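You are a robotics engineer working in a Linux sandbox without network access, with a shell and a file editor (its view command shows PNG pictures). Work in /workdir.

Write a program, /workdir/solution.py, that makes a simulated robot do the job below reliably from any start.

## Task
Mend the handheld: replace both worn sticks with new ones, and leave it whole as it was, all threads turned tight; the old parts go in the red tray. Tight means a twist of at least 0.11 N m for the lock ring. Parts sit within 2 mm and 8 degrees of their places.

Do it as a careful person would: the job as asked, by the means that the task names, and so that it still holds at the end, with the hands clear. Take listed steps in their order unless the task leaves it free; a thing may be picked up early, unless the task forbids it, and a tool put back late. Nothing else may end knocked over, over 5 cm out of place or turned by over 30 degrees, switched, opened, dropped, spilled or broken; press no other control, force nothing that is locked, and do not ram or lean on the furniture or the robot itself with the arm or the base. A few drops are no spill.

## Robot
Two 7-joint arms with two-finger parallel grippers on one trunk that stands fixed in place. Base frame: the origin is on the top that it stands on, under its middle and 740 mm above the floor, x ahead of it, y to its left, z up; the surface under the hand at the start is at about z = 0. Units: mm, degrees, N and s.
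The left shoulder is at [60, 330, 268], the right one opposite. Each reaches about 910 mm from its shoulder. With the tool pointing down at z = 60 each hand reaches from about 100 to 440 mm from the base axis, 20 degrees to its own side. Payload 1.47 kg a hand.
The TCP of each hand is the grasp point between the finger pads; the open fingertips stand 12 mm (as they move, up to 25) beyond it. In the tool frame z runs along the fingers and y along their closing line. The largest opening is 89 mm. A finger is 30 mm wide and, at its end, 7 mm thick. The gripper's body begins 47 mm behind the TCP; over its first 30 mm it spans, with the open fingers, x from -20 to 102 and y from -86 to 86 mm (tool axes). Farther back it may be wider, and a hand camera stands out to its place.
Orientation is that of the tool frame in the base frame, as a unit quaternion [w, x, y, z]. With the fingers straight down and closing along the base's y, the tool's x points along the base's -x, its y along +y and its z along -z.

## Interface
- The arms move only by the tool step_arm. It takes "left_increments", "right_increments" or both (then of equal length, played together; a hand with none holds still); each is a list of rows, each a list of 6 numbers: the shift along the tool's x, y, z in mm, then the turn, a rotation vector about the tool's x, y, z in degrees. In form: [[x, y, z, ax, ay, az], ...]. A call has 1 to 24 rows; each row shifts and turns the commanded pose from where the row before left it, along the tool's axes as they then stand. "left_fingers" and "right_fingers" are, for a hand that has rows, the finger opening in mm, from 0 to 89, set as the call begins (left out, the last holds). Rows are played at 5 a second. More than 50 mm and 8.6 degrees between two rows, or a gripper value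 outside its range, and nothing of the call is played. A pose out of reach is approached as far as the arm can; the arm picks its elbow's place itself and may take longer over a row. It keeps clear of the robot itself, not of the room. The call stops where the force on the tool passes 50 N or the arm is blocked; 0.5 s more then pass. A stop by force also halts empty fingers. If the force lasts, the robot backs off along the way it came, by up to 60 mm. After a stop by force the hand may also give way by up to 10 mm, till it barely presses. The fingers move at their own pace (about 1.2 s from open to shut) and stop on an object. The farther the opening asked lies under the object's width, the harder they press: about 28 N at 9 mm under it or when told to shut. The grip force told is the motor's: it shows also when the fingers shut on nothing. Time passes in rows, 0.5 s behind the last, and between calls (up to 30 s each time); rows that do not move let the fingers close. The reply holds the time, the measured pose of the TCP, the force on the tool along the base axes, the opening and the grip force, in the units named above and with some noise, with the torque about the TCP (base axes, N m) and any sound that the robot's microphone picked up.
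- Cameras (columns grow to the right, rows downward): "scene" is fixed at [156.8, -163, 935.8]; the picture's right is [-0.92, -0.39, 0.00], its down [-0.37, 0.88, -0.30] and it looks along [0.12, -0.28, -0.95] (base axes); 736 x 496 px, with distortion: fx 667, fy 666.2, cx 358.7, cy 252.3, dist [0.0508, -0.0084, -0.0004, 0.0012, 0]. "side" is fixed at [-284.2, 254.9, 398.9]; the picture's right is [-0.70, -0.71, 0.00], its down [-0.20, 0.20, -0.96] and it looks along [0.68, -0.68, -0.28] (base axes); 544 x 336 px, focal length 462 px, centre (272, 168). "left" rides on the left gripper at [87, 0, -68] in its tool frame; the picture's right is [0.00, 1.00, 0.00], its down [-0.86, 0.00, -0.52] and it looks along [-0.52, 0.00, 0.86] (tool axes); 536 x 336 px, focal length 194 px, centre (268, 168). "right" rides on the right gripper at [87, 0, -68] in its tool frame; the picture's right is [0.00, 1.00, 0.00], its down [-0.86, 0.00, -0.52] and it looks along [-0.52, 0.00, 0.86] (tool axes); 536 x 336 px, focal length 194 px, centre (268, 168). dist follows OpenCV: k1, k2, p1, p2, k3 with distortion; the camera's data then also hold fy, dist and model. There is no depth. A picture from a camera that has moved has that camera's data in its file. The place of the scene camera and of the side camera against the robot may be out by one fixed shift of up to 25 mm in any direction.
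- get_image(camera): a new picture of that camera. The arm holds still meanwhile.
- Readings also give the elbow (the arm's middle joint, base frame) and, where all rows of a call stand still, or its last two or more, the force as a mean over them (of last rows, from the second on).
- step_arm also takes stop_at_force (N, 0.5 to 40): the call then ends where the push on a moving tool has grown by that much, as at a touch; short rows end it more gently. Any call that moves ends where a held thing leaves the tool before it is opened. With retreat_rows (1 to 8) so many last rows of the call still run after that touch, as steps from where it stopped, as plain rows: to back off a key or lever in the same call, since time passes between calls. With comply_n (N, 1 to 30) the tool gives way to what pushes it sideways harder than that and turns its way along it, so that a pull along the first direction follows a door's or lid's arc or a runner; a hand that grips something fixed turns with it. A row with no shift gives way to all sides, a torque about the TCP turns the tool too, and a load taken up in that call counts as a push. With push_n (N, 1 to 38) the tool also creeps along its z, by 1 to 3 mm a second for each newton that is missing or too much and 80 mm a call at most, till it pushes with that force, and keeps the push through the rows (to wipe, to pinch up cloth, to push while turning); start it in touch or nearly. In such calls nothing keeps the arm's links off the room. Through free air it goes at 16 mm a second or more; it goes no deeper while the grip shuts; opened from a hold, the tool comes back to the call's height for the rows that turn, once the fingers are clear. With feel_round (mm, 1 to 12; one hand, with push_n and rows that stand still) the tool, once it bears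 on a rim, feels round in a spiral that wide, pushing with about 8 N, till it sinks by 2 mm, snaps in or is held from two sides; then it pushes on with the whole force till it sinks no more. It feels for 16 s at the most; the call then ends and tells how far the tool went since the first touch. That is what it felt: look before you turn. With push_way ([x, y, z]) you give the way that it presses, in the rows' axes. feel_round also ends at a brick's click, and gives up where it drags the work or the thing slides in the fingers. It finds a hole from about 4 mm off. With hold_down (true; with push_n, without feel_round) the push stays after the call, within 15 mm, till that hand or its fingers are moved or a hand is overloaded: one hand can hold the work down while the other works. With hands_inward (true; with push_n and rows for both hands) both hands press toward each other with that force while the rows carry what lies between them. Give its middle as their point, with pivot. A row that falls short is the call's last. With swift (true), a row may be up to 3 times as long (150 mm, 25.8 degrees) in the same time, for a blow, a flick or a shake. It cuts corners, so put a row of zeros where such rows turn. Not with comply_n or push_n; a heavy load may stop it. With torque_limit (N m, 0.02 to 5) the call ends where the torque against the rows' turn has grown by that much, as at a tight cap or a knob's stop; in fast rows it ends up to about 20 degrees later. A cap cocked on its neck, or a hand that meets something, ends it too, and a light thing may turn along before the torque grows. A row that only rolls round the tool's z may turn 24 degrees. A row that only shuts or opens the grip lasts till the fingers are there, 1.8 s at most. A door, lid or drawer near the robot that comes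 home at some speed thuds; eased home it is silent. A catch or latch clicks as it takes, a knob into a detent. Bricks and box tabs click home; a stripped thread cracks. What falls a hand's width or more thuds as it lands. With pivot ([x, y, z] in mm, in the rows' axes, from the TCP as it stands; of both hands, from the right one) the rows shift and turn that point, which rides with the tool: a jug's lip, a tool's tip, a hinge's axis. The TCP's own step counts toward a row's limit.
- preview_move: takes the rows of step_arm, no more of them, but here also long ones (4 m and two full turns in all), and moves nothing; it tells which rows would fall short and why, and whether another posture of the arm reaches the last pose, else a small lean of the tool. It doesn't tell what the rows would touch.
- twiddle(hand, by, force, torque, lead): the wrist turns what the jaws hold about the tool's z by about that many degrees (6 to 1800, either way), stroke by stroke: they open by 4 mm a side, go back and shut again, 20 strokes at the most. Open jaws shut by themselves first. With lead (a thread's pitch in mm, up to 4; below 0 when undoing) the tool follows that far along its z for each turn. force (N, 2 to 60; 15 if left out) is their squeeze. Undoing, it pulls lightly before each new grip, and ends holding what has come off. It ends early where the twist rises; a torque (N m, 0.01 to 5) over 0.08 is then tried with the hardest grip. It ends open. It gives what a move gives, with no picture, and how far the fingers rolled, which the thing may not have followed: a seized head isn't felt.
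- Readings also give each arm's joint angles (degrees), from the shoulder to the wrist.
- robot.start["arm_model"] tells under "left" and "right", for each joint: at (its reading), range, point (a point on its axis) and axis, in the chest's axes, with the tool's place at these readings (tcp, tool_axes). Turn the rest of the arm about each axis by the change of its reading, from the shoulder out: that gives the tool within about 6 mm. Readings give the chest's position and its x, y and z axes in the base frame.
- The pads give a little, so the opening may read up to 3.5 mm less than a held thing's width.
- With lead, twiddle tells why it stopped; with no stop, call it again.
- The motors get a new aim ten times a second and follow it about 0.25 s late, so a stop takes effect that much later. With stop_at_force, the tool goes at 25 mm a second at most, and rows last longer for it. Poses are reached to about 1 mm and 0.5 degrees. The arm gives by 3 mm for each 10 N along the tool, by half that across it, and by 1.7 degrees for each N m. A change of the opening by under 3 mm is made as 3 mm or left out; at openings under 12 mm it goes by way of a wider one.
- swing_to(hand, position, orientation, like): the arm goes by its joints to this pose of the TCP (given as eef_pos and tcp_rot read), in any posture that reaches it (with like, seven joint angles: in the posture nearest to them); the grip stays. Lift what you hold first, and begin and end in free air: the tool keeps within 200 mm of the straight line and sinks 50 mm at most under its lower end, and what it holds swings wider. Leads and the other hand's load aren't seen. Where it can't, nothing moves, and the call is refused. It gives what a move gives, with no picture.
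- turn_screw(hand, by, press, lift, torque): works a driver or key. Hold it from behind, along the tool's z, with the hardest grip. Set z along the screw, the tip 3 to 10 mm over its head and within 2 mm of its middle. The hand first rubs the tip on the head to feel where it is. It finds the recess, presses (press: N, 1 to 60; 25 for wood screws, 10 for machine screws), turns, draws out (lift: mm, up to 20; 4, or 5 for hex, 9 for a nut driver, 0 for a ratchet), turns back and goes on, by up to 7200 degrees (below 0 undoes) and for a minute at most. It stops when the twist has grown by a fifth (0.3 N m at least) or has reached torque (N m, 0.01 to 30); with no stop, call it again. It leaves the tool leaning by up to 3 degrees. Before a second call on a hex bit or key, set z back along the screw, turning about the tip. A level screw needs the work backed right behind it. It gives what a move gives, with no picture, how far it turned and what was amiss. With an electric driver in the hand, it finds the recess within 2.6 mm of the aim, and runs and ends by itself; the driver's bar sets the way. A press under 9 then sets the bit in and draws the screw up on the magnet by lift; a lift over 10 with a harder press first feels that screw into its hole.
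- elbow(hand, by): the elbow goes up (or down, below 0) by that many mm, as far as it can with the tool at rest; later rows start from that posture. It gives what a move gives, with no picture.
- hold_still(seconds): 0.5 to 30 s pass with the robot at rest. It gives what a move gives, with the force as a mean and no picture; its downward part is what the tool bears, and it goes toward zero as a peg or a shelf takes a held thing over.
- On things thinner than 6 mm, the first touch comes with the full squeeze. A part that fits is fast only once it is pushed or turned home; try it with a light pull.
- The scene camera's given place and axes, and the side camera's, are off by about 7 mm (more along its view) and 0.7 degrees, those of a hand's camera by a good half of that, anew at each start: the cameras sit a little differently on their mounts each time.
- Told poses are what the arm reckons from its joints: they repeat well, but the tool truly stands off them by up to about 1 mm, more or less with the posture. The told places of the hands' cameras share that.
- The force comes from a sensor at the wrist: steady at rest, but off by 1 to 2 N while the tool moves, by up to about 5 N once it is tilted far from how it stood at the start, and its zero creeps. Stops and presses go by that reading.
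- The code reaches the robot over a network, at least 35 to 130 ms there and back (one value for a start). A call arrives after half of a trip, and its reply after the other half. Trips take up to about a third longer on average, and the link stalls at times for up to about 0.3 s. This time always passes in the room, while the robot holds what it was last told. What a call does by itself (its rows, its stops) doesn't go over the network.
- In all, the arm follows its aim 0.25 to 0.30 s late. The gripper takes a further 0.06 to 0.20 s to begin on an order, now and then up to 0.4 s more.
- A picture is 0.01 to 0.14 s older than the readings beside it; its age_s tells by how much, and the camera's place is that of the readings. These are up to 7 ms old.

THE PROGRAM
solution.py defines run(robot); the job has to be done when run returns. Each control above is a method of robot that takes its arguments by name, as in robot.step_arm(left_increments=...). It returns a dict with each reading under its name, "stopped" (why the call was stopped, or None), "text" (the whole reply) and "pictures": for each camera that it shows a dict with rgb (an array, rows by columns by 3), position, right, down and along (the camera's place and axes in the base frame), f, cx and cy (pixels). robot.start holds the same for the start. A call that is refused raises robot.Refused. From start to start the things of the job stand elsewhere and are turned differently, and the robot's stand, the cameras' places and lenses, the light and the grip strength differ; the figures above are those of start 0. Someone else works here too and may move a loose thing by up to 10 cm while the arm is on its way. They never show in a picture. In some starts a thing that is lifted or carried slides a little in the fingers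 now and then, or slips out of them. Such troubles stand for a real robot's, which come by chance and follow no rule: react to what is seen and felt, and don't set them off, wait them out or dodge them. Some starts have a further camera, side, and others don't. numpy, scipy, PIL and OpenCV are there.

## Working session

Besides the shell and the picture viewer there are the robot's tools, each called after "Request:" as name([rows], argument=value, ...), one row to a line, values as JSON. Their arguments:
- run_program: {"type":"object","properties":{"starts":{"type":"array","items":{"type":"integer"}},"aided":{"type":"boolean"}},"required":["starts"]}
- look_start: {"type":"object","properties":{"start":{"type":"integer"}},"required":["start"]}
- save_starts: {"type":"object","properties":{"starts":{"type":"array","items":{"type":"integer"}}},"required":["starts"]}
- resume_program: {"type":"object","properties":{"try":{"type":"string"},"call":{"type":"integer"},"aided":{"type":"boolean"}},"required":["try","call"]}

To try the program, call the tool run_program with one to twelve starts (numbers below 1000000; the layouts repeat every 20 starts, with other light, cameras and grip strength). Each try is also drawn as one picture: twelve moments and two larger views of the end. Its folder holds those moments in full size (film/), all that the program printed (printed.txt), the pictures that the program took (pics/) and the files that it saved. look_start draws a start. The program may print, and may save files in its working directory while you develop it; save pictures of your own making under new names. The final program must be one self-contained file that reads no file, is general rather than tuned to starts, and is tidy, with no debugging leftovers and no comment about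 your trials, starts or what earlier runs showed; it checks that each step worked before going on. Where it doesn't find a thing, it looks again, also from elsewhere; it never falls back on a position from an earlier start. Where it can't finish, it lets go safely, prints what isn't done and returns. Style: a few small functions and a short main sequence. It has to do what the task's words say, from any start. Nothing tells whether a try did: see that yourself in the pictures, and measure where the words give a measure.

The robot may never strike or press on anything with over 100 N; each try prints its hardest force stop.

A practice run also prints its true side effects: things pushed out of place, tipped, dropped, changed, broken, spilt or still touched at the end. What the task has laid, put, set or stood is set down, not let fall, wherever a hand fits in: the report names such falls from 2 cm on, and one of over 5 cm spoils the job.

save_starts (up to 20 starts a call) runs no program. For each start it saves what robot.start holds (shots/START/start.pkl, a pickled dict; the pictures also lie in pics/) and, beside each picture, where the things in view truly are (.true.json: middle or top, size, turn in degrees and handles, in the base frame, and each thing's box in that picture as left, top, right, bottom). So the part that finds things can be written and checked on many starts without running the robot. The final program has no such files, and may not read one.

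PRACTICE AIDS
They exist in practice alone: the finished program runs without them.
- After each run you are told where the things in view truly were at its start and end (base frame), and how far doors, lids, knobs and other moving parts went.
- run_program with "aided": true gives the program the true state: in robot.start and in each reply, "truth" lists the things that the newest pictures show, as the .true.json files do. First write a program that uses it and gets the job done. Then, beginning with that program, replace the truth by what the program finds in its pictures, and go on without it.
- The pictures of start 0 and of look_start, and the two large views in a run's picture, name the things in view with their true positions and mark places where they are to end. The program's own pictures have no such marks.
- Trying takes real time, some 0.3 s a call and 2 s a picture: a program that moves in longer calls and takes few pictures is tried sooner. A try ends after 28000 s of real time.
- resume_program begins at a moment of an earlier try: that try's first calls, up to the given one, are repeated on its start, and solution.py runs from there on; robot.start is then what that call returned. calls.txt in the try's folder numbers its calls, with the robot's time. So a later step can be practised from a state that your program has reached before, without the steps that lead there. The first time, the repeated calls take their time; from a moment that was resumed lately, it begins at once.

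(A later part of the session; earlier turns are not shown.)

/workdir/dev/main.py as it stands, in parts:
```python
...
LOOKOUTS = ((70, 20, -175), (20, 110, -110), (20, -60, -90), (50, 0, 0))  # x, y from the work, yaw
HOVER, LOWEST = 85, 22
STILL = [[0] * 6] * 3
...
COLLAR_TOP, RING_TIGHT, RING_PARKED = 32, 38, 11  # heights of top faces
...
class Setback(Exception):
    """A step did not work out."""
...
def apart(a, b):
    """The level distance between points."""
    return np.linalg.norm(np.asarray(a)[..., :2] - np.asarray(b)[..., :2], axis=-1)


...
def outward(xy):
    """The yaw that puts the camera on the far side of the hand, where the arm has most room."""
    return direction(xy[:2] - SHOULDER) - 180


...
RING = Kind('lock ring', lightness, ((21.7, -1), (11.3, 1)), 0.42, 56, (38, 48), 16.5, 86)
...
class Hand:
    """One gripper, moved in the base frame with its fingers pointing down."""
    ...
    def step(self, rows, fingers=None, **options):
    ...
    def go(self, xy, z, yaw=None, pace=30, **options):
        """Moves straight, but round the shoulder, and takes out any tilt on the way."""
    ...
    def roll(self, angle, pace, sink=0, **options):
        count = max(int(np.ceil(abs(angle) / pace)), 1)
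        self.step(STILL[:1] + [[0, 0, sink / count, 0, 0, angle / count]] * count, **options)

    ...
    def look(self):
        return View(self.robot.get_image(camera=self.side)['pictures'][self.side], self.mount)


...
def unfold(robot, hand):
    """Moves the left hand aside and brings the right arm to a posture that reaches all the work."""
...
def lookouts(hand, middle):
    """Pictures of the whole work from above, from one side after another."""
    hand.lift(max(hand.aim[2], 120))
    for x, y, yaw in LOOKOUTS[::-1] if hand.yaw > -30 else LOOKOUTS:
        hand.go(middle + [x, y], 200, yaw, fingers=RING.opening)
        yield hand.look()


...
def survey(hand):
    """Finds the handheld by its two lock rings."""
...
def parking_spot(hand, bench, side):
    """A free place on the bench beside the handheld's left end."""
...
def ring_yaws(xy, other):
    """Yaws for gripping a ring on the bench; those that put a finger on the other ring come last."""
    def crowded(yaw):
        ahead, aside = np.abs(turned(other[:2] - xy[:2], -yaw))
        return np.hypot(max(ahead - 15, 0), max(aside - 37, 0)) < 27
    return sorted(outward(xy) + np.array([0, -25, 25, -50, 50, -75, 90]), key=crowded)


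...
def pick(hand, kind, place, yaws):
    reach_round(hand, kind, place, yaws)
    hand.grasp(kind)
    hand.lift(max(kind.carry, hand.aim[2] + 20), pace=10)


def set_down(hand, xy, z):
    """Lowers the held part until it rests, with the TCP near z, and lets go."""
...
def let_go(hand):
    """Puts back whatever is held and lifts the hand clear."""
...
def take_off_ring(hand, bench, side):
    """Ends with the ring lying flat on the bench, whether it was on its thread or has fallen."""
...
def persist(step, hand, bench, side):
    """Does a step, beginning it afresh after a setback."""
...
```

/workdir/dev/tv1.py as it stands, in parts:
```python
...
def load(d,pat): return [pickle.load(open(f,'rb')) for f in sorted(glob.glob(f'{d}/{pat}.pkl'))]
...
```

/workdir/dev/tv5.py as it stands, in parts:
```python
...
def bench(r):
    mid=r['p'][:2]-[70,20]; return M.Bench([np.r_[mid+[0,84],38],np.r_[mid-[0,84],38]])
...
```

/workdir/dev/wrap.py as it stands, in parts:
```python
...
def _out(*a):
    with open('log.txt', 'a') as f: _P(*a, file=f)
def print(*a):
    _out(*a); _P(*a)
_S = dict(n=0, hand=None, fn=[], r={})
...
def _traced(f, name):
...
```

```bash
cd /workdir; for r in 020_start10 023_start216 029_start222; do echo == $r; grep -B5 -A2 "left the tool" runs/$r/printed.txt | cut -c1-240 | head -24; done; echo; grep -n "" runs/032_start245/log.txt | sed -n 18,45p | cut -c1-220; grep -B4 -A3 "215.5" runs/035_start252/log.txt | cut -c1-220
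```

```text
== 020_start10
work     t=14.7 p=[ 290.6 -277.6  201. ] yaw=-1 fz=0.1 tq=0.01 w=58.1 [] []
down     t=40.5 p=[ 242.7 -221.6   54.5] yaw=-194 fz=0.2 tq=0.0 w=54.7 [('lock', [-0.7, 0.6, -21.5], -90.0, 0), ('worn', [-2.7, 0.6, -22.5], -90.0, 0)] []
pull7 -0.4 t=76.8 p=[ 242.3 -221.3   61.9] yaw=-104 fz=-0.2 tq=0.0 w=42.5 [('lock', [-0.3, 0.3, -22.9], -89.0, 0), ('worn', [-1.3, 0.3, -29.9], -90.0, 0)] []
STOP stopped in row 4 (right hand): the held thing left the tool; the commanded pose is now the measured one t=78.2 p=[ 242.6 -221.3   88.2] yaw=-104 fz=-0.2 tq=0.0 w=29.9 [('lock', [-0.6, 0.3, -52.2], -90.0, 0), ('worn', [-2.6, 0.3, -56.2]
off      t=78.2 p=[ 242.6 -221.3   88.2] yaw=-104 fz=-0.2 tq=0.0 w=29.9 [('lock', [-0.6, 0.3, -52.2], -90.0, 0), ('worn', [-2.6, 0.3, -56.2], -90.0, 0)] []
carried  t=79.7 p=[ 221.3 -132.2   85.8] yaw=-129 fz=-0.2 tq=0.01 w=29.9 [] []
--
off      t=129.3 p=[ 243.5 -389.4   87.8] yaw=-153 fz=-0.2 tq=0.0 w=43.5 [('lock', [-0.5, -0.6, -22.8], -88.0, 0), ('worn', [-2.5, 0.4, -55.8], -90.0, 0)] []
carried  t=132.0 p=[ 284.2 -132.5   87.6] yaw=-139 fz=-0.2 tq=0.01 w=43.5 [('lock', [-0.2, 0.5, -22.6], -73.0, 0)] []
parked   t=135.6 p=[ 284.4 -132.7   28.2] yaw=-139 fz=-0.2 tq=0.0 w=43.5 [('lock', [-0.4, -0.3, -22.2], -73.0, 0)] []
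worn     t=141.7 p=[ 241.4 -220.6   66.7] yaw=-114 fz=5.6 tq=-0.01 w=18.0 [('lock', [0.6, -0.4, -30.7], -89.0, 0), ('worn', [-1.4, -0.4, -34.7], -90.0, 0)] []
out      t=143.3 p=[ 241.5 -220.1   98.4] yaw=-114 fz=-2.2 tq=-0.02 w=18.0 [('lock', [0.5, 0.1, -44.4], -89.0, 5), ('worn', [-1.5, -0.9, -34.4], -90.0, 0)] []
STOP stopped in row 4 (right hand): the held thing left the tool; the commanded pose is now the measured one t=144.7 p=[ 297.7 -314.    98.4] yaw=-140 fz=0.0 tq=0.0 w=5.4 [] []
carried  t=144.7 p=[ 297.7 -314.    98.4] yaw=-140 fz=0.0 tq=0.0 w=5.4 [] []
in tray  t=149.2 p=[ 362.8 -403.7   48.4] yaw=-140 fz=0.0 tq=0.0 w=5.4 [] []
== 023_start216
  27.6 #006 survey  -> ([array([ 292.3, -170.6]), array([ 292.3, -338.8])], np.float64(0.02121972173902975), array([-0.8, -0.8,  2.5, -0.1,  0.2,  0.1])) | p=[ 293.4 -170.7   84. ] yaw=-101 w=56.0 fz=0.1 tq=0.0 | lock[-1.4 -0.3 33. ]y-90t0 
  31.7 #008 .locate lock -> [ 292.1 -170.8   37.7] | p=[ 293.  -171.1   84.2] yaw=-191 w=56.0 fz=0.8 tq=0.0 | lock[-0.1 -0.2 33. ]y-90t0 worn[-2.1 -0.2 32. ]y-90t0
  35.7 #008 ..touch  -> 54.1 | p=[ 293.1 -171.4   54.1] yaw=-191 w=56.0 fz=0.0 tq=0.0 | lock[-1.1  0.4 33. ]y-90t0 worn[-3.1  0.4 32. ]y-90t0
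  75.5 #008 ..comes_free  -> True | p=[ 293.  -171.1   61.8] yaw=-101 w=42.8 fz=0.2 tq=0.0 | lock[ 0.  -0.9 39. ]y-84t0 worn[-2.   0.1 32. ]y-90t0
  77.0 #008 .unscrew  -> None | p=[ 292.5 -171.7   87.3] yaw=-101 w=42.4 fz=0.3 tq=0.0 | lock[-0.5 -0.3 61. ]y-86t1 worn[-1.5  0.7 32. ]y-90t0
  77.5 #008 ..!! stopped in row 1 (right hand): the held thing left the tool; the commanded pose is now the measured one [] | p=[ 296.5 -166.3   87.3] yaw=-100 w=29.6 fz=0.5 tq=0.0 | lock[-3.5 -4.7 36. ]y-82t0 worn[-5.5 -5.7 32. ]y-90t0
  77.5 #008 .parking_spot RAISED Setback('the lock ring is not in the fingers') | p=[ 296.5 -166.3   87.3] yaw=-100 w=29.6 fz=0.5 tq=0.0 | lock[-3.5 -4.7 36. ]y-82t0 worn[-5.5 -5.7 32. ]y-90t0
  77.5 #008 take_off_ring RAISED Setback('the lock ring is not in the fingers') | p=[ 296.5 -166.3   87.3] yaw=-100 w=29.6 fz=0.5 tq=0.0 | lock[-3.5 -4.7 36. ]y-82t0 worn[-5.5 -5.7 32. ]y-90t0
--
 127.0 #010 ..comes_free  -> False | p=[ 292.5 -171.2   59.2] yaw=-101 w=43.2 fz=-0.3 tq=0.01 | lock[ 0.5  0.2 36. ]y-80t0 worn[-2.5  0.2 32. ]y-90t0
 135.9 #010 ..comes_free  -> False | p=[ 292.5 -170.9   59.5] yaw=-101 w=43.6 fz=-0.8 tq=0.01 | lock[-0.5 -0.1 36. ]y-79t0 worn[-2.5 -0.1 32. ]y-90t0
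 145.4 #010 ..comes_free  -> False | p=[ 292.4 -171.    61.2] yaw=-101 w=43.2 fz=-1.5 tq=0.02 | lock[ 0.6  0.  37. ]y-80t0 worn[-2.4  0.  33. ]y-90t0
 154.9 #010 ..comes_free  -> False | p=[ 292.4 -171.1   60.9] yaw=-101 w=43.2 fz=-1.5 tq=0.0 | lock[-0.4  0.1 36. ]y-79t0 worn[-2.4  0.1 32. ]y-90t0
 164.2 #010 ..comes_free  -> False | p=[ 292.4 -171.    61.7] yaw=-101 w=43.2 fz=-1.5 tq=0.01 | lock[-0.4  0.  36. ]y-80t0 worn[-2.4  0.  32. ]y-90t0
 168.2 #010 ..!! stopped in row 1 (right hand): the held thing left the tool; the commanded pose is now the measured one [] | p=[ 293.7 -170.5   65.9] yaw=-191 w=30.0 fz=0.6 tq=0.0 | lock[-1.7 -0.5 36. ]y-80t0 worn[-3.7 -0.5 32. ]y-90t0
 168.2 #010 .unscrew RAISED Setback('stopped in row 1 (right hand): the held thing left the tool; the commanded pose is now the measured one') | p=[ 293.7 -170.5   65.9] yaw=-191 w=30.0 fz=0.6 tq=0.0 | lock[-1.7 -0.5 36. ]y-80t0 worn[-3.7 -
 168.2 #010 take_off_ring RAISED Setback('stopped in row 1 (right hand): the held thing left the tool; the commanded pose is now the measured one') | p=[ 293.7 -170.5   65.9] yaw=-191 w=30.0 fz=0.6 tq=0.0 | lock[-1.7 -0.5 36. ]y-80t0 worn[-
take_off_ring: stopped in row 1 (right hand): the held thing left the tool; the commanded pose is now the measured one
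 170.1 #010 let_go  -> None | p=[ 293.4 -170.7   85.2] yaw=-191 w=36.0 fz=0.0 tq=0.0 | lock[-1.4 -0.3 36. ]y-80t0 worn[-3.4 -0.3 32. ]y-90t0
 174.7 #012 .locate lock -> [ 292.7 -170.6   41.2] | p=[ 292.2 -171.3   85.7] yaw=-101 w=56.0 fz=0.3 tq=0.0 | lock[-0.7 -0.4 36. ]y-80t0 worn[-2.7 -0.4 32. ]y-90t0
--
 230.5 #012 ..comes_free  -> False | p=[ 292.2 -171.7   59.6] yaw=-101 w=43.6 fz=-1.7 tq=0.02 | lock[-0.2  0.7 36. ]y-79t0 worn[-2.2  0.7 32. ]y-90t0
 239.2 #012 ..comes_free  -> False | p=[ 291.5 -171.5   60.2] yaw=-101 w=43.6 fz=0.0 tq=0.02 | lock[ 0.5  0.5 36. ]y-79t0 worn[-2.5  0.5 32. ]y-90t0
 248.0 #012 ..comes_free  -> False | p=[ 291.7 -171.4   60.7] yaw=-101 w=43.6 fz=-0.8 tq=0.02 | lock[ 0.3  0.4 36. ]y-79t0 worn[-2.7  0.4 32. ]y-90t0
== 029_start222
  89.8 #011 .locate lock -> [220.7 -33.    9.4] | p=[221.2 -32.2  84.8] yaw=-73 w=56.1 fz=0.3 tq=0.01 | lock[-0.7  0.   6. ]y-119t0
  89.8 #011 take_off_ring  -> [220.7 -33.    9.4] | p=[221.2 -32.2  84.8] yaw=-73 w=56.1 fz=0.3 tq=0.01 | lock[-1.2 -0.8  6. ]y-119t0
  95.5 #013 .locate lock -> [ 243.6 -290.3   38.9] | p=[ 243.9 -290.4   84.3] yaw=-213 w=56.1 fz=0.4 tq=0.01 | lock[-0.6  1.3 33. ]y-90t0 worn[-2.6  1.3 32. ]y-90t0
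  99.4 #013 ..touch  -> 53.7 | p=[ 244.4 -289.6   53.7] yaw=-213 w=56.1 fz=0.6 tq=0.01 | lock[-1.4  0.6 33. ]y-90t0 worn[-3.4  0.6 32. ]y-90t0
 140.0 #013 ..comes_free  -> True | p=[ 244.2 -290.2   59. ] yaw=-93 w=43.1 fz=-0.6 tq=0.01 | lock[-1.2 -0.8 40. ]y-54t1 worn[-3.2  1.2 33. ]y-90t1
 141.4 #013 ..!! stopped in row 4 (right hand): the held thing left the tool; the commanded pose is now the measured one [] | p=[ 243.8 -290.2   86.5] yaw=-92 w=29.4 fz=0.2 tq=0.01 | lock[-0.8 -1.8 37. ]y-49t6 worn[-2.8  1.2 32. ]y-90t0
 141.4 #013 .unscrew RAISED Setback('the lock ring is not in the fingers') | p=[ 243.8 -290.2   86.5] yaw=-92 w=29.4 fz=0.2 tq=0.01 | lock[-0.8 -1.8 37. ]y-49t6 worn[-2.8  1.2 32. ]y-90t0
 141.4 #013 take_off_ring RAISED Setback('the lock ring is not in the fingers') | p=[ 243.8 -290.2   86.5] yaw=-92 w=29.4 fz=0.2 tq=0.01 | lock[-0.8 -1.8 37. ]y-49t6 worn[-2.8  1.2 32. ]y-90t0

18:take_off_ring: the lock ring is not in the fingers
19: 154.3 #013 let_go  -> None | p=[ 291.8 -338.    87.2] yaw=-137 w=47.9 fz=0.3 tq=0.0 | lock[ 0.2 -1.  36. ]y-62t0 worn[-1.8 -1.  32. ]y-90t0
20: 158.7 #015 .locate lock -> [ 292.1 -338.    40.9] | p=[ 290.8 -339.2   85.3] yaw=-227 w=56.0 fz=0.3 tq=0.0 | lock[-0.1 -1.  36. ]y-62t0 worn[-2.1 -1.  32. ]y-90t0
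21: 164.0 #015 ..touch  -> 54.3 | p=[ 292.  -337.4   54.3] yaw=-167 w=56.0 fz=0.6 tq=0.01 | lock[ 0.  -1.6 36. ]y-62t0 worn[-2.  -1.6 32. ]y-90t0
22: 172.9 #015 ..comes_free  -> True | p=[ 292.7 -336.6   60.3] yaw=-137 w=42.3 fz=0.8 tq=0.0 | lock[-1.7 -1.4 36. ]y-32t0 worn[-2.7 -2.4 32. ]y-90t0
23: 175.3 #015 .unscrew  -> None | p=[ 292.3 -336.4   85.1] yaw=-137 w=42.3 fz=0.2 tq=0.0 | lock[-1.3 -1.6 60. ]y-32t1 worn[-2.3 -2.6 32. ]y-90t0
24: 177.5 #016 .parking_spot  -> [323.9 -68. ] | p=[ 321.9 -129.7   85.4] yaw=-95 w=42.3 fz=0.1 tq=-0.01 | lock[ 0.1 -2.3 60. ]y10t2
25: 182.7 #016 ..touch  -> 30.8 | p=[324.6 -67.7  30.8] yaw=-135 w=42.3 fz=0.3 tq=-0.02 | lock[-0.6 -2.3  6. ]y-30t1
26: 184.7 #016 .set_down  -> None | p=[324.2 -67.9  85.7] yaw=-135 w=55.6 fz=0.3 tq=-0.01 | lock[-0.2 -1.1  6. ]y-30t0
27: 189.7 #018 .locate lock -> [323.2 -68.4   9.9] | p=[322.7 -67.8  85.9] yaw=-180 w=55.6 fz=0.4 tq=0.0 | lock[ 0.8 -0.6  6. ]y-30t0
28: 189.7 #018 take_off_ring  -> [323.2 -68.4   9.9] | p=[322.7 -67.8  85.9] yaw=-180 w=55.6 fz=0.4 tq=0.0 | lock[ 1.3 -1.2  6. ]y-30t0
29: 192.8 #019 .find_tray  -> Tray(middle=array([ 416.8, -353.6]), angle=88.23760986328125, whole=True) | p=[ 360.8 -234.6  199.4] yaw=-175 w=55.6 fz=0.1 tq=-0.01 | 
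30: 197.6 #021 .locate sock -> [ 292.3 -169.9   31.3] | p=[ 292.1 -169.6   84.5] yaw=-100 w=55.6 fz=0.4 tq=0.0 | worn[-2.3 -1.1 32. ]y-90t0
31: 201.5 #021 ..touch  -> 58.3 | p=[ 290.7 -168.6   58.3] yaw=-100 w=55.6 fz=0.4 tq=0.0 | worn[-0.7 -2.4 32. ]y-90t0
32: 204.5 #021 .pick worn -> None | p=[ 291.3 -168.4   95.8] yaw=-100 w=17.5 fz=0.1 tq=0.0 | worn[-1.3 -2.6 70. ]y-90t1
33: 206.5 #022 .place_in_tray  -> [ 414.8 -380.8] | p=[ 375.2 -353.9   95.6] yaw=-154 w=17.5 fz=0.2 tq=-0.01 | worn[-2.2 -1.1 70. ]y-143t2
34: 211.1 #022 ..touch  -> 48.2 | p=[ 414.2 -381.    48.2] yaw=-154 w=17.5 fz=1.0 tq=0.01 | worn[-2.2 -1.  22. ]y-143t1
35: 213.5 #022 .set_down  -> None | p=[ 413.4 -381.1   85.4] yaw=-154 w=35.3 fz=0.4 tq=0.0 | worn[-1.4 -0.9 22. ]y-143t0
36: 213.5 #023 bin_worn_stick  -> None | p=[ 413.4 -381.1   85.4] yaw=-154 w=35.3 fz=0.4 tq=0.0 | worn[-1.4 -0.9 22. ]y-143t0
37: 216.4 #024 .find_tray  -> Tray(middle=array([ 416.7, -353. ]), angle=88.31531524658203, whole=True) | p=[ 360.8 -232.8  200. ] yaw=-175 w=56.3 fz=0.3 tq=0.01 | 
38: 221.5 #026 .locate sock -> [ 291.9 -337.7   31.9] | p=[ 291.4 -337.7   84.9] yaw=-227 w=56.3 fz=0.5 tq=-0.01 | worn[-1.9 -1.3 32. ]y-90t0
39: 227.6 #026 ..touch  -> 57.7 | p=[ 291.1 -335.7   57.7] yaw=-137 w=56.3 fz=0.4 tq=0.0 | worn[-1.1 -3.3 32. ]y-90t0
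40: 230.6 #026 .pick worn -> None | p=[ 290.6 -335.5   95.5] yaw=-137 w=17.5 fz=0.1 tq=-0.01 | worn[-1.6 -2.5 70. ]y-90t1
41: 231.8 #027 .place_in_tray  -> [ 416.2 -330.8] | p=[ 376.8 -352.7   94.5] yaw=-154 w=17.5 fz=0.2 tq=-0.01 | worn[-2.8 -1.3 69. ]y-107t1
42: 236.4 #027 ..touch  -> 47.5 | p=[ 415.7 -330.    47.5] yaw=-154 w=17.5 fz=1.1 tq=0.0 | worn[-2.7 -2.  22. ]y-107t0
43: 238.6 #027 .set_down  -> None | p=[ 415.6 -330.1   84.9] yaw=-154 w=35.3 fz=0.2 tq=-0.01 | worn[-2.6 -1.9 22. ]y-107t0
44: 238.6 #028 bin_worn_stick  -> None | p=[ 415.6 -330.1   84.9] yaw=-154 w=35.3 fz=0.2 tq=-0.01 | worn[-2.6 -1.9 22. ]y-107t0
45: 243.8 #030 .locate sock -> [ 292.1 -169.5   31.9] | p=[ 291.6 -170.5   84.4] yaw=-100 w=56.3 fz=0.4 tq=-0.01 | 
 200.8 #024 .locate sock -> [ 241.8 -288.2   31.9] | p=[ 242.5 -288.4   85. ] yaw=-122 w=56.4 fz=0.3 tq=0.0 | 
 204.9 #024 ..touch  -> 58.9 | p=[ 241.4 -287.4   58.9] yaw=-122 w=56.4 fz=0.5 tq=0.0 | 
 208.0 #024 .pick worn -> None | p=[ 241.4 -287.    96.9] yaw=-122 w=17.6 fz=0.1 tq=0.0 | 
 209.5 #025 .place_in_tray  -> [ 385.1 -313.4] | p=[ 339.  -335.7   96.1] yaw=-151 w=17.6 fz=0.1 tq=0.0 | 
 215.5 #025 ..touch  -> 52.0 | p=[ 385.7 -313.9   52. ] yaw=-151 w=17.6 fz=1.2 tq=0.0 | 
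 217.9 #025 .set_down  -> None | p=[ 385.4 -314.1   85.5] yaw=-151 w=35.1 fz=-0.2 tq=0.0 | 
 220.8 #026 .find_tray  -> (array([ 378.4, -334.4]), 71.25865936279297, True, 6901) | p=[ 310.6 -184.7  200.6] yaw=-175 w=56.4 fz=-0.1 tq=-0.01 | 
 220.8 #026 bin_worn_stick  -> None | p=[ 310.6 -184.7  200.6] yaw=-175 w=56.4 fz=-0.1 tq=-0.01 | 
```

```bash
cd /workdir; ls dev; cat dev/exp8.py dev/exp9.py; python3 - <<'EOF'
import pickle,glob
f=sorted(glob.glob('runs/040_start306/*.pkl'))[12]
d=pickle.load(open(f,'rb'))
for x in d['truth'] or []: print(x)
EOF
grep -n "fit_new_stick  ->" runs/044_start32[0-9]/log.txt | cut -c1-80 | awk 'NR%2==0'
```

```text
aided.py
base.py
e1.py
e10.py
e11.py
e12.py
e13.py
e14.py
e2.py
e3.py
e4.py
e5.py
e6.py
e7.py
e8.py
e9.py
exp1.py
exp10.py
exp11.py
exp2.py
exp3.py
exp4.py
exp5.py
exp6.py
exp7.py
exp8.py
exp9.py
k1.py
k2.py
k3.py
kin.py
lay.py
main.py
main_v1.py
main_v2.py
main_v3.py
main_v4.py
mont.py
mounts.pk
moves.py
ortho.py
plan.py
poses.py
show.py
slides.py
t1.py
t2.py
tplan.py
tpose.py
tv1.py
tv2.py
tv3.py
tv4.py
tv5.py
vis.py
wrap.py

# deliberate drops
_rng = {}
_go = Hand.go
_plan = {}
def _drop(self):
    w = self.width
    self.robot.step_arm(right_increments=STILL[:1], right_fingers=w + 6)
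    _S['r'] = r = self.robot.step_arm(right_increments=STILL[:1], right_fingers=0)
    _out('DROPPED', self.load.name, self.place)
def go(self, xy, z, yaw=None, **k):
    if self.side == 'right' and self.load and self.load.name in _plan:
        nth, how = _plan[self.load.name]
        vertical = apart(xy, self.aim) < 3 and z > self.aim[2] + 15
        far = apart(xy, self.aim) > 40
        if (how == 'lift' and vertical) or (how != 'lift' and far):
            if nth == 0:
                del _plan[self.load.name]
                if how == 'lift': _go(self, xy, self.aim[2] + 28, yaw, **k)
                else: _go(self, self.aim[:2] + how * (xy[:2] - self.aim[:2]), z, None if yaw is None else self.yaw + how * (yaw - self.yaw), **k)
                _drop(self)
            else: _plan[self.load.name] = (nth - 1, how)
    return _go(self, xy, z, yaw, **k)
Hand.go = go
_run2 = run
def run(robot):
    r = np.random.default_rng(int(abs(sum(robot.start['right_eef_pos'])) * 10))
    _plan['worn stick'] = (int(r.integers(2)), 'lift' if r.random() < 0.5 else r.uniform(0.1, 0.9))
    _plan['new stick'] = (int(r.integers(2)), 'lift' if r.random() < 0.4 else r.uniform(0.1, 0.95))
    _out('PLAN', _plan)
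    _run2(robot)

_fns = find_new_stick
_offs = [60, -70]
def find_new_stick(hand, bench):
    cap, flat = _fns(hand, bench)
    return cap, flat + (_offs.pop(0) if _offs else 0)
def run(robot):
    hand = Hand(robot, 'right')
    hand.mount[:] = [-0.6, 0.7, -5.1, 0, 0, 0.6]
    bench = Bench([np.r_[s, 38] for s in ((292.3, -120.8), (291.5, -288.6))])
    _S['r'] = dict(robot.start)
    try:
        for side in (0, 1): persist(fit_new_stick, hand, bench, side)
    except Setback as e:
        print('gave up', e)
    let_go(hand)
{'name': 'new stick', 'centre': [430.0, -103.0, 22.0], 'size': [29.0, 25.0, 36.0], 'yaw': -80.0, 'tilt': 0, 'foot_top_z': [4.0, 41.0]}
{'name': 'new stick', 'centre': [439.0, -156.0, 22.0], 'size': [29.0, 25.0, 36.0], 'yaw': -80.0, 'tilt': 0, 'foot_top_z': [4.0, 41.0]}
{'name': 'lock ring', 'centre': [270.0, -31.0, 6.0], 'size': [44.0, 44.0, 11.0], 'yaw': -90.0, 'tilt': 0, 'foot_top_z': [0.0, 11.0]}
{'name': 'lock ring', 'centre': [293.0, -289.0, 33.0], 'size': [44.0, 44.0, 11.0], 'yaw': -90.0, 'tilt': 0, 'foot_top_z': [27.0, 38.0]}
{'name': 'worn stick', 'centre': [290.0, -121.0, 32.0], 'size': [29.0, 25.0, 36.0], 'yaw': -90.0, 'tilt': 0, 'foot_top_z': [14.0, 51.0]}
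{'name': 'worn stick', 'centre': [291.0, -289.0, 32.0], 'size': [29.0, 25.0, 36.0], 'yaw': -90.0, 'tilt': 0, 'foot_top_z': [14.0, 51.0]}
{'name': 'red tray', 'top': [411.0, -324.0, 4.0], 'size': [110.0, 68.0], 'yaw': 104.0}
{'name': 'handheld', 'centre': [280.0, -205.0, 20.0], 'size': [230.0, 94.0, 24.0], 'yaw': -90.0, 'tilt': 0, 'foot_top_z': [8.0, 32.0]}
{'name': 'red tray', 'centre': [411.0, -324.0, 9.0], 'size': [116.0, 74.0, 18.0], 'yaw': 104.0, 'tilt': 0, 'foot_top_z': [0.0, 18.0]}
{'name': 'green tray', 'centre': [436.0, -129.0, 6.0], 'size': [116.0, 70.0, 12.0], 'yaw': -80.0, 'tilt': 0, 'foot_top_z': [0.0, 12.0]}
{'name': 'leaflet', 'centre': [606.0, -251.0, 133.0], 'size': [420.0, 193.0, 265.0], 'yaw': -90.0, 'tilt': 0, 'foot_top_z': [0.0, 265.0]}
{'name': 'yellow plug', 'centre': [284.0, 46.0, 6.0], 'size': [12.0, 12.0, 49.0], 'yaw': -180.0, 'tilt': 90, 'foot_top_z': [-1.0, 13.0]}
{'name': 'red plug', 'centre': [327.0, 46.0, 6.0], 'size': [12.0, 12.0, 49.0], 'yaw': -180.0, 'tilt': 90, 'foot_top_z': [-1.0, 13.0]}
{'name': 'green plug', 'centre': [241.0, 46.0, 6.0], 'size': [12.0, 12.0, 49.0], 'yaw': -180.0, 'tilt': 90, 'foot_top_z': [-1.0, 13.0]}
{'name': 'stick jig', 'centre': [488.0, 318.0, 45.0], 'size': [144.0, 76.0, 89.0], 'yaw': -90.0, 'tilt': 0, 'foot_top_z': [0.0, 89.0]}
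{'name': 'blue plug', 'centre': [370.0, 46.0, 6.0], 'size': [12.0, 12.0, 49.0], 'yaw': -180.0, 'tilt': 90, 'foot_top_z': [-1.0, 13.0]}
runs/044_start320/log.txt:54: 285.6 #042 fit_new_stick  -> None | p=[ 242.6 -386
runs/044_start321/log.txt:54: 292.1 #042 fit_new_stick  -> None | p=[ 243.  -286
runs/044_start322/log.txt:54: 291.6 #042 fit_new_stick  -> None | p=[ 243.4 -289
runs/044_start323/log.txt:54: 281.8 #042 fit_new_stick  -> None | p=[ 292.6 -387
runs/044_start324/log.txt:58: 288.8 #042 fit_new_stick  -> None | p=[ 242.4 -287
runs/044_start325/log.txt:54: 290.5 #042 fit_new_stick  -> None | p=[ 290.9 -336
runs/044_start326/log.txt:54: 289.5 #042 fit_new_stick  -> None | p=[ 292.  -286
runs/044_start327/log.txt:54: 276.9 #042 fit_new_stick  -> None | p=[ 292.1 -387
runs/044_start328/log.txt:54: 276.1 #042 fit_new_stick  -> None | p=[ 291.2 -287
runs/044_start329/log.txt:54: 279.3 #042 fit_new_stick  -> None | p=[ 291.3 -337
```

```bash
cd /workdir; cat > dev/exp12.py <<'EOF'

# ring drop survey (aided)
def _rings(hand):
    hand.look()
    return [x for x in _S['r']['truth'] if x['name'] == 'lock ring']
def _this(hand, other, near):
    for k in range(3):
        c = [x for x in _rings(hand) if apart(x['centre'], other) > 6]
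        if c: return c[0]
        x, y, yaw = LOOKOUTS[k]
        hand.go(near + [x, y], 200, yaw)
def data(hand, bench, t):
    c = np.array(t['centre']); top = t['foot_top_z'][1]
    for yaw in sorted(outward(c) + np.array([-45, 45]), key=lambda yaw: abs(yaw - hand.yaw)):
        hand.go(c + np.r_[_r.uniform(-6, 6, 2), 0], max(HOVER, top + 30), yaw, fingers=56); hand.look()
def far(hand, bench):
    for _ in zip(range(1), lookouts(hand, bench.middle)): pass
data, far = _traced(data, 'data'), _traced(far, 'far')
def run(robot):
    global _r
    _r = np.random.default_rng(int(abs(sum(robot.start['right_eef_pos'])) * 10))
    hand = Hand(robot, 'right')
    unfold(robot, hand); bench = survey(hand)
    for side in (0, 1): persist(take_off_ring, hand, bench, side)
    side = 1
    try:
      for n in range(10):
        ring = take_off_ring(hand, bench, side)
        pick(hand, RING, np.r_[ring[:2], RING_PARKED], ring_yaws(ring, bench.rings[1 - side]))
        socket = bench.sockets[int(_r.integers(2))]
        how = _r.uniform(0.05, 1) if _r.random() < 0.6 else 1 - _r.uniform(0, 20) / apart(socket, hand.aim)
        a = hand.aim[:2]; u = (socket - a) / apart(socket, a)
        hand.go(a + how * (socket - a), RING.carry, hand.yaw + how * (outward(socket) + 45 - hand.yaw))
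        hand.load = None; at = hand.aim[:2].copy()
        hand.go(at + u * min(25, (1 - how) * apart(socket, a)), RING.carry, fingers=56); hand.step(STILL)
        far(hand, bench)
        t = _this(hand, bench.rings[0], bench.middle)
        if t is None: print('lost'); break
        data(hand, bench, t)
        rel = np.array(t['centre'])[:2] - bench.middle
        print(f"DROP {n} at {(at - bench.middle).round()} -> {rel.round()} z {t['foot_top_z']} tilt {t['tilt']} pic {_S['n']}")
        for k in range(5):
            c = np.array(t['centre'])
            if t['tilt'] < 4 and c[2] < 8: break
            if t['tilt'] > 75: raise Setback('flipped')
            try:
                pick(hand, RING, np.r_[c[:2], c[2] + 5], outward(c) + np.roll([0, 45, -45, -90], -k))
                xy = parking_spot(hand, bench, side)
                hand.go(xy, RING.carry, ring_yaws(xy, bench.rings[1 - side])[0])
                set_down(hand, xy, RING_PARKED + RING.depth + 8)
            except Setback as e:
                _out('  ', e); let_go(hand)
            t = _this(hand, bench.rings[0], bench.middle)
            _out('REGRIP', k, t)
            if t is None: raise Setback('lost')
        else: raise Setback('no recovery')
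        if k > 1: print('   tries', k)
        bench.rings[side] = np.r_[t['centre'][:2], RING_PARKED]
    except Setback as e:
        print('END', e)
    let_go(hand)
EOF
sed -i 's/^        print(f"DROP/        _out(f"DROP/' dev/exp12.py; cat dev/main.py dev/wrap.py dev/exp12.py > solution.py
```

```text
(no output)
```

Request:
run_program(starts=[320,321,323,325,326,331], aided=true)

```text
start 320: the program ran to its end; ended at 282 s after 199 calls; force stops 0; side effects: none; picture: runs/045_start320/film.png
truly, at the start (base frame, mm): new stick middle [344.0, -170.0, 22.0], turned -70.0 degrees; new stick middle [363.0, -220.0, 22.0], turned -70.0 degrees; lock ring middle [242.0, -221.0, 33.0], turned -90.0 degrees; lock ring middle [242.0, -389.0, 33.0], turned -90.0 degrees; worn stick middle [240.0, -221.0, 32.0], turned -90.0 degrees; worn stick middle [240.0, -389.0, 32.0], turned -90.0 degrees; red tray top [378.0, -414.0, 4.0], turned -91.0 degrees; drift logger middle [438.0, 52.0, 33.0], turned -90.0 degrees; blue plug middle [320.0, -54.0, 6.0], turned -180.0 degrees; green tray middle [355.0, -194.0, 6.0], turned -70.0 degrees; wiring chart middle [586.0, 135.0, 133.0], turned -90.0 degrees; red plug middle [277.0, -54.0, 6.0], turned -180.0 degrees; yellow plug middle [234.0, -54.0, 6.0], turned -180.0 degrees; handheld middle [230.0, -305.0, 20.0], turned -90.0 degrees; leaflet middle [568.0, -347.0, 133.0], turned -88.0 degrees; green plug middle [191.0, -54.0, 6.0], turned -180.0 degrees
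truly, at the end (base frame, mm): new stick middle [344.0, -170.0, 22.0], turned -70.0 degrees; new stick middle [363.0, -220.0, 22.0], turned -70.0 degrees; lock ring middle [219.0, -130.0, 6.0], turned -83.0 degrees; lock ring middle [278.0, -136.0, 6.0], turned -10.0 degrees; worn stick middle [239.0, -221.0, 32.0], turned -90.0 degrees; worn stick middle [241.0, -389.0, 32.0], turned -90.0 degrees; red tray top [378.0, -414.0, 4.0], turned -91.0 degrees; red plug middle [277.0, -54.0, 6.0], turned -180.0 degrees; blue plug middle [320.0, -54.0, 6.0], turned -180.0 degrees; yellow plug middle [234.0, -54.0, 6.0], turned -180.0 degrees; green tray middle [355.0, -194.0, 6.0], turned -70.0 degrees; green plug middle [191.0, -54.0, 6.0], turned -180.0 degrees; handheld middle [230.0, -305.0, 20.0], turned -90.0 degrees; drift logger middle [438.0, 52.0, 33.0], turned -90.0 degrees; red tray middle [378.0, -414.0, 9.0], turned -91.0 degrees; stick jig middle [438.0, 218.0, 45.0], turned -90.0 degrees
END flipped

start 321: the program ran to its end; ended at 381 s after 267 calls; force stops 0; side effects: none; picture: runs/045_start321/film.png
truly, at the start (base frame, mm): new stick middle [347.0, -33.0, 22.0], turned -90.0 degrees; new stick middle [346.0, -87.0, 22.0], turned -90.0 degrees; lock ring middle [242.0, -121.0, 33.0], turned -90.0 degrees; lock ring middle [242.0, -289.0, 33.0], turned -90.0 degrees; worn stick middle [240.0, -121.0, 32.0], turned -90.0 degrees; worn stick middle [240.0, -289.0, 32.0], turned -90.0 degrees; red tray top [388.0, -269.0, 4.0], turned -80.0 degrees; red tray middle [388.0, -269.0, 9.0], turned -80.0 degrees; handheld middle [230.0, -205.0, 20.0], turned -90.0 degrees; drift logger middle [438.0, 152.0, 33.0],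 turned -90.0 degrees; green tray middle [348.0, -60.0, 6.0], turned -90.0 degrees; leaflet middle [550.0, -244.0, 133.0], turned -90.0 degrees; blue plug middle [320.0, 46.0, 6.0], turned -180.0 degrees; red plug middle [277.0, 46.0, 6.0], turned -180.0 degrees; wiring chart middle [586.0, 235.0, 133.0], turned -90.0 degrees; yellow plug middle [234.0, 46.0, 6.0], turned -180.0 degrees
truly, at the end (base frame, mm): new stick middle [347.0, -33.0, 22.0], turned -90.0 degrees; new stick middle [346.0, -87.0, 22.0], turned -91.0 degrees; lock ring middle [219.0, -32.0, 6.0], turned -93.0 degrees; lock ring middle [254.0, -74.0, 19.0], turned -16.0 degrees; worn stick middle [240.0, -121.0, 32.0], turned -90.0 degrees; worn stick middle [240.0, -289.0, 32.0], turned -89.0 degrees; red tray top [388.0, -269.0, 4.0], turned -80.0 degrees; green tray middle [349.0, -60.0, 6.0], turned -91.0 degrees; yellow plug middle [234.0, 46.0, 6.0], turned -180.0 degrees; red plug middle [277.0, 46.0, 6.0], turned -180.0 degrees; handheld middle [230.0, -205.0, 20.0], turned -90.0 degrees; green plug middle [191.0, 46.0, 6.0], turned -180.0 degrees; blue plug middle [320.0, 46.0, 6.0], turned -180.0 degrees; red tray middle [388.0, -269.0, 9.0], turned -80.0 degrees; drift logger middle [438.0, 152.0, 33.0], turned -90.0 degrees; stick jig middle [438.0, 318.0, 45.0], turned -90.0 degrees
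   tries 2
END no recovery

start 323: the program ran to its end; ended at 231 s after 155 calls; force stops 0; side effects: none; picture: runs/045_start323/film.png
truly, at the start (base frame, mm): new stick middle [439.0, -237.0, 22.0], turned -96.0 degrees; new stick middle [434.0, -291.0, 22.0], turned -96.0 degrees; lock ring middle [292.0, -221.0, 33.0], turned -90.0 degrees; lock ring middle [292.0, -389.0, 33.0], turned -90.0 degrees; worn stick middle [290.0, -221.0, 32.0], turned -90.0 degrees; worn stick middle [290.0, -389.0, 32.0], turned -90.0 degrees; red tray top [418.0, -424.0, 4.0], turned 87.0 degrees; drift logger middle [488.0, 52.0, 33.0], turned -90.0 degrees; blue plug middle [370.0, -55.0, 6.0], turned -180.0 degrees; wiring chart middle [636.0, 135.0, 133.0], turned -90.0 degrees; red plug middle [327.0, -55.0, 6.0], turned -180.0 degrees; red tray middle [418.0, -424.0, 9.0], turned 87.0 degrees; handheld middle [280.0, -305.0, 20.0], turned -90.0 degrees; yellow plug middle [284.0, -55.0, 6.0], turned -180.0 degrees; stick jig middle [488.0, 218.0, 45.0], turned -90.0 degrees; green plug middle [241.0, -55.0, 6.0], turned -180.0 degrees
truly, at the end (base frame, mm): new stick middle [439.0, -237.0, 22.0], turned -96.0 degrees; new stick middle [434.0, -291.0, 22.0], turned -96.0 degrees; lock ring middle [269.0, -132.0, 6.0], turned -91.0 degrees; lock ring middle [298.0, -377.0, 45.0], turned -45.0 degrees; worn stick middle [289.0, -221.0, 32.0], turned -90.0 degrees; worn stick middle [291.0, -388.0, 32.0], turned -90.0 degrees; red tray top [418.0, -424.0, 4.0], turned 87.0 degrees; handheld middle [280.0, -305.0, 20.0], turned -90.0 degrees; red tray middle [418.0, -424.0, 9.0], turned 87.0 degrees; green tray middle [438.0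, -264.0, 6.0], turned -96.0 degrees; leaflet middle [619.0, -332.0, 133.0], turned -89.0 degrees; yellow plug middle [284.0, -55.0, 6.0], turned -180.0 degrees; red plug middle [327.0, -55.0, 6.0], turned -180.0 degrees; green plug middle [241.0, -55.0, 6.0], turned -180.0 degrees; blue plug middle [370.0, -55.0, 6.0], turned -180.0 degrees; stick jig middle [488.0, 218.0, 45.0], turned -90.0 degrees
END no recovery

start 325: the program ran to its end; ended at 195 s after 122 calls; force stops 0; side effects: none; picture: runs/045_start325/film.png
truly, at the start (base frame, mm): new stick middle [393.0, -100.0, 22.0], turned -81.0 degrees; new stick middle [401.0, -153.0, 22.0], turned -81.0 degrees; lock ring middle [292.0, -171.0, 33.0], turned -90.0 degrees; lock ring middle [292.0, -339.0, 33.0], turned -90.0 degrees; worn stick middle [290.0, -171.0, 32.0], turned -90.0 degrees; worn stick middle [290.0, -339.0, 32.0], turned -90.0 degrees; red tray top [416.0, -356.0, 4.0], turned -92.0 degrees; handheld middle [280.0, -255.0, 20.0], turned -90.0 degrees; blue plug middle [370.0, -4.0, 6.0], turned -180.0 degrees; red plug middle [327.0, -4.0, 6.0], turned -180.0 degrees; green tray middle [399.0, -126.0, 6.0], turned -81.0 degrees; red tray middle [416.0, -356.0, 9.0], turned -92.0 degrees; yellow plug middle [284.0, -4.0, 6.0], turned -180.0 degrees; drift logger middle [488.0, 102.0, 33.0], turned -90.0 degrees; green plug middle [241.0, -4.0, 6.0], turned -180.0 degrees; leaflet middle [587.0, -290.0, 133.0], turned -95.0 degrees
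truly, at the end (base frame, mm): new stick middle [396.0, -100.0, 22.0], turned -82.0 degrees; new stick middle [403.0, -154.0, 22.0], turned -82.0 degrees; lock ring middle [269.0, -81.0, 6.0], turned -85.0 degrees; lock ring middle [363.0, -151.0, 15.0], turned -130.0 degrees; worn stick middle [289.0, -170.0, 32.0], turned -90.0 degrees; worn stick middle [291.0, -339.0, 32.0], turned -90.0 degrees; red tray top [416.0, -356.0, 4.0], turned -92.0 degrees; green tray middle [401.0, -127.0, 6.0], turned -83.0 degrees; handheld middle [280.0, -254.0, 20.0], turned -90.0 degrees; blue plug middle [370.0, -4.0, 6.0], turned -180.0 degrees; red plug middle [327.0, -4.0, 6.0], turned -180.0 degrees; yellow plug middle [284.0, -4.0, 6.0], turned -180.0 degrees; green plug middle [241.0, -4.0, 6.0], turned -180.0 degrees; red tray middle [416.0, -356.0, 9.0], turned -92.0 degrees; leaflet middle [587.0, -290.0, 133.0], turned -95.0 degrees; drift logger middle [488.0, 102.0, 33.0], turned -90.0 degrees
END flipped

start 326: the program ran to its end; ended at 487 s after 337 calls; force stops 0; side effects: hh console was pushed out of place; picture: runs/045_start326/film.png
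truly, at the start (base frame, mm): new stick middle [430.0, -103.0, 22.0], turned -80.0 degrees; new stick middle [439.0, -156.0, 22.0], turned -80.0 degrees; lock ring middle [292.0, -121.0, 33.0], turned -90.0 degrees; lock ring middle [292.0, -289.0, 33.0], turned -90.0 degrees; worn stick middle [290.0, -121.0, 32.0], turned -90.0 degrees; worn stick middle [290.0, -289.0, 32.0], turned -90.0 degrees; red tray top [411.0, -324.0, 4.0], turned 104.0 degrees; green tray middle [436.0, -129.0, 6.0], turned -80.0 degrees; blue plug middle [370.0, 46.0, 6.0], turned -180.0 degrees; leaflet middle [606.0, -251.0, 133.0], turned -90.0 degrees; handheld middle [280.0, -205.0, 20.0], turned -90.0 degrees; red tray middle [411.0, -324.0, 9.0], turned 104.0 degrees; red plug middle [327.0, 46.0, 6.0], turned -180.0 degrees; drift logger middle [488.0, 152.0, 33.0], turned -90.0 degrees; yellow plug middle [284.0, 46.0, 6.0], turned -180.0 degrees; green plug middle [241.0, 46.0, 6.0], turned -180.0 degrees
truly, at the end (base frame, mm): 
   tries 2
   tries 3
lost

start 331: the program ran to its end; ended at 275 s after 182 calls; force stops 0; side effects: none; picture: runs/045_start331/film.png
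truly, at the start (base frame, mm): new stick middle [295.0, -164.0, 22.0], turned -86.0 degrees; new stick middle [299.0, -218.0, 22.0], turned -86.0 degrees; lock ring middle [192.0, -221.0, 33.0], turned -90.0 degrees; lock ring middle [192.0, -389.0, 33.0], turned -90.0 degrees; worn stick middle [190.0, -221.0, 32.0], turned -90.0 degrees; worn stick middle [190.0, -389.0, 32.0], turned -90.0 degrees; red tray top [301.0, -410.0, 4.0], turned -90.0 degrees; leaflet middle [464.0, -340.0, 133.0], turned -88.0 degrees; drift logger middle [388.0, 52.0, 33.0], turned -90.0 degrees; wiring chart middle [536.0, 135.0, 133.0], turned -90.0 degrees; blue plug middle [270.0, -55.0, 6.0], turned -180.0 degrees; red plug middle [227.0, -55.0, 6.0], turned -180.0 degrees; green tray middle [299.0, -191.0, 6.0], turned -86.0 degrees; yellow plug middle [184.0, -55.0, 6.0], turned -180.0 degrees; stick jig middle [388.0, 218.0, 45.0], turned -90.0 degrees; green plug middle [141.0, -55.0, 6.0], turned -180.0 degrees
truly, at the end (base frame, mm): new stick middle [297.0, -166.0, 22.0], turned -86.0 degrees; new stick middle [300.0, -219.0, 22.0], turned -86.0 degrees; lock ring middle [170.0, -130.0, 6.0], turned -81.0 degrees; lock ring middle [337.0, -321.0, 6.0], turned 158.0 degrees; worn stick middle [189.0, -220.0, 32.0], turned -90.0 degrees; worn stick middle [190.0, -389.0, 32.0], turned -90.0 degrees; red tray top [301.0, -410.0, 4.0], turned -90.0 degrees; leaflet middle [464.0, -340.0, 133.0], turned -88.0 degrees; red tray middle [301.0, -410.0, 9.0], turned -90.0 degrees; green tray middle [301.0, -192.0, 6.0], turned -86.0 degrees; handheld middle [180.0, -305.0, 20.0], turned -90.0 degrees; blue plug middle [270.0, -55.0, 6.0], turned -180.0 degrees; red plug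 middle [227.0, -55.0, 6.0], turned -180.0 degrees; yellow plug middle [184.0, -55.0, 6.0], turned -180.0 degrees; stick jig middle [388.0, 218.0, 45.0], turned -90.0 degrees; green plug middle [141.0, -55.0, 6.0], turned -180.0 degrees
   tries 3
END flipped
```

```bash
cd /workdir; for r in runs/045*; do echo == $r; grep -E "^DROP|^REGRIP|^   |^END|^lost" $r/log.txt | grep -v "^ *[0-9.]* #" | sed "s/{'name': 'lock ring', //; s/'size': \[44.0, 44.0, 11.0\], //" | cut -c1-130; done
```

```text
== runs/045_start320
DROP 0 at [  5. -53.] -> [  7. -53.] z [26.0, 45.0] tilt 8 pic 22
REGRIP 0 'centre': [281.0, -116.0, 6.0], 'yaw': -49.0, 'tilt': 0, 'foot_top_z': [0.0, 11.0]}
DROP 1 at [ 33. 173.] -> [ 25. 168.] z [0.0, 11.0] tilt 0 pic 30
DROP 2 at [ 23. 162.] -> [ 18. 158.] z [0.0, 11.0] tilt 0 pic 36
DROP 3 at [ 15. 114.] -> [ 36. 169.] z [0.0, 11.0] tilt 180 pic 42
END flipped
== runs/045_start321
DROP 0 at [  4. -50.] -> [ -5. -69.] z [23.0, 66.0] tilt 38 pic 22
   the lock ring is not in the fingers
REGRIP 0 'centre': [238.0, -275.0, 45.0], 'yaw': -56.0, 'tilt': 40, 'foot_top_z': [23.0, 66.0]}
   the lock ring is not in the fingers
REGRIP 1 'centre': [277.0, -20.0, 6.0], 'yaw': -59.0, 'tilt': 0, 'foot_top_z': [0.0, 11.0]}
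   tries 2
DROP 1 at [22. 83.] -> [15. 60.] z [27.0, 44.0] tilt 8 pic 31
REGRIP 0 'centre': [276.0, -17.0, 6.0], 'yaw': -80.0, 'tilt': 0, 'foot_top_z': [0.0, 11.0]}
DROP 2 at [ 29. 154.] -> [ 24. 181.] z [0.0, 11.0] tilt 0 pic 39
DROP 3 at [ 13. 137.] -> [ 10. 119.] z [4.0, 49.0] tilt 44 pic 45
   the lock ring is not in the fingers
REGRIP 0 'centre': [254.0, -74.0, 19.0], 'yaw': -16.0, 'tilt': 44, 'foot_top_z': [-4.0, 41.0]}
   a pose is out of reach
REGRIP 1 'centre': [254.0, -74.0, 19.0], 'yaw': -16.0, 'tilt': 44, 'foot_top_z': [-4.0, 41.0]}
   a pose is out of reach
REGRIP 2 'centre': [254.0, -74.0, 19.0], 'yaw': -16.0, 'tilt': 44, 'foot_top_z': [-4.0, 41.0]}
   a pose is out of reach
REGRIP 3 'centre': [254.0, -74.0, 19.0], 'yaw': -16.0, 'tilt': 44, 'foot_top_z': [-4.0, 41.0]}
   a pose is out of reach
REGRIP 4 'centre': [254.0, -74.0, 19.0], 'yaw': -16.0, 'tilt': 44, 'foot_top_z': [-4.0, 41.0]}
END no recovery
== runs/045_start323
DROP 0 at [  3. -66.] -> [  1. -74.] z [20.0, 70.0] tilt 42 pic 22
   the lock ring is not in the fingers
REGRIP 0 'centre': [293.0, -378.0, 45.0], 'yaw': -49.0, 'tilt': 41, 'foot_top_z': [21.0, 70.0]}
   the lock ring is not in the fingers
REGRIP 1 'centre': [297.0, -377.0, 45.0], 'yaw': -46.0, 'tilt': 39, 'foot_top_z': [23.0, 68.0]}
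   the lock ring is not in the fingers
REGRIP 2 'centre': [298.0, -377.0, 45.0], 'yaw': -49.0, 'tilt': 40, 'foot_top_z': [23.0, 67.0]}
   a pose is out of reach
REGRIP 3 'centre': [298.0, -377.0, 45.0], 'yaw': -49.0, 'tilt': 40, 'foot_top_z': [23.0, 67.0]}
   the lock ring is not in the fingers
REGRIP 4 'centre': [298.0, -377.0, 45.0], 'yaw': -45.0, 'tilt': 40, 'foot_top_z': [23.0, 67.0]}
END no recovery
== runs/045_start325
DROP 0 at [ 25. 123.] -> [ 71. 104.] z [-4.0, 34.0] tilt 153 pic 22
END flipped
== runs/045_start326
DROP 0 at [22. 50.] -> [19. 35.] z [27.0, 38.0] tilt 0 pic 22
REGRIP 0 'centre': [335.0, -30.0, 6.0], 'yaw': -42.0, 'tilt': 0, 'foot_top_z': [0.0, 11.0]}
DROP 1 at [  1. -82.] -> [  1. -84.] z [30.0, 41.0] tilt 0 pic 30
REGRIP 0 'centre': [335.0, -31.0, 6.0], 'yaw': 2.0, 'tilt': 0, 'foot_top_z': [0.0, 11.0]}
DROP 2 at [ 19. 125.] -> [ 15. 131.] z [-5.0, 43.0] tilt 43 pic 38
   a pose is out of reach
REGRIP 0 'centre': [306.0, -74.0, 19.0], 'yaw': 11.0, 'tilt': 43, 'foot_top_z': [-5.0, 43.0]}
REGRIP 1 'centre': [330.0, -35.0, 6.0], 'yaw': -28.0, 'tilt': 0, 'foot_top_z': [0.0, 11.0]}
   tries 2
DROP 3 at [  1. -83.] -> [ -0. -84.] z [30.0, 41.0] tilt 0 pic 47
REGRIP 0 'centre': [334.0, -31.0, 6.0], 'yaw': 43.0, 'tilt': 0, 'foot_top_z': [0.0, 11.0]}
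DROP 4 at [ 7. 99.] -> [-0. 84.] z [30.0, 41.0] tilt 0 pic 55
   something is in the way of the lock ring
REGRIP 0 'centre': [297.0, -118.0, 51.0], 'yaw': 88.0, 'tilt': 6, 'foot_top_z': [42.0, 60.0]}
   something is in the way of the lock ring
REGRIP 1 'centre': [296.0, -118.0, 50.0], 'yaw': 88.0, 'tilt': 7, 'foot_top_z': [42.0, 58.0]}
REGRIP 2 'centre': [334.0, -32.0, 6.0], 'yaw': 138.0, 'tilt': 0, 'foot_top_z': [0.0, 11.0]}
   tries 3
lost
== runs/045_start331
DROP 0 at [  2. -72.] -> [ -1. -73.] z [21.0, 70.0] tilt 41 pic 22
   the lock ring is not in the fingers
REGRIP 0 'centre': [191.0, -376.0, 45.0], 'yaw': -42.0, 'tilt': 41, 'foot_top_z': [21.0, 70.0]}
   the lock ring is not in the fingers
REGRIP 1 'centre': [193.0, -375.0, 45.0], 'yaw': -36.0, 'tilt': 39, 'foot_top_z': [21.0, 69.0]}
REGRIP 2 'centre': [242.0, -115.0, 6.0], 'yaw': 68.0, 'tilt': 0, 'foot_top_z': [0.0, 11.0]}
   tries 3
DROP 1 at [30. 80.] -> [145. -17.] z [0.0, 11.0] tilt 180 pic 32
END flipped
```

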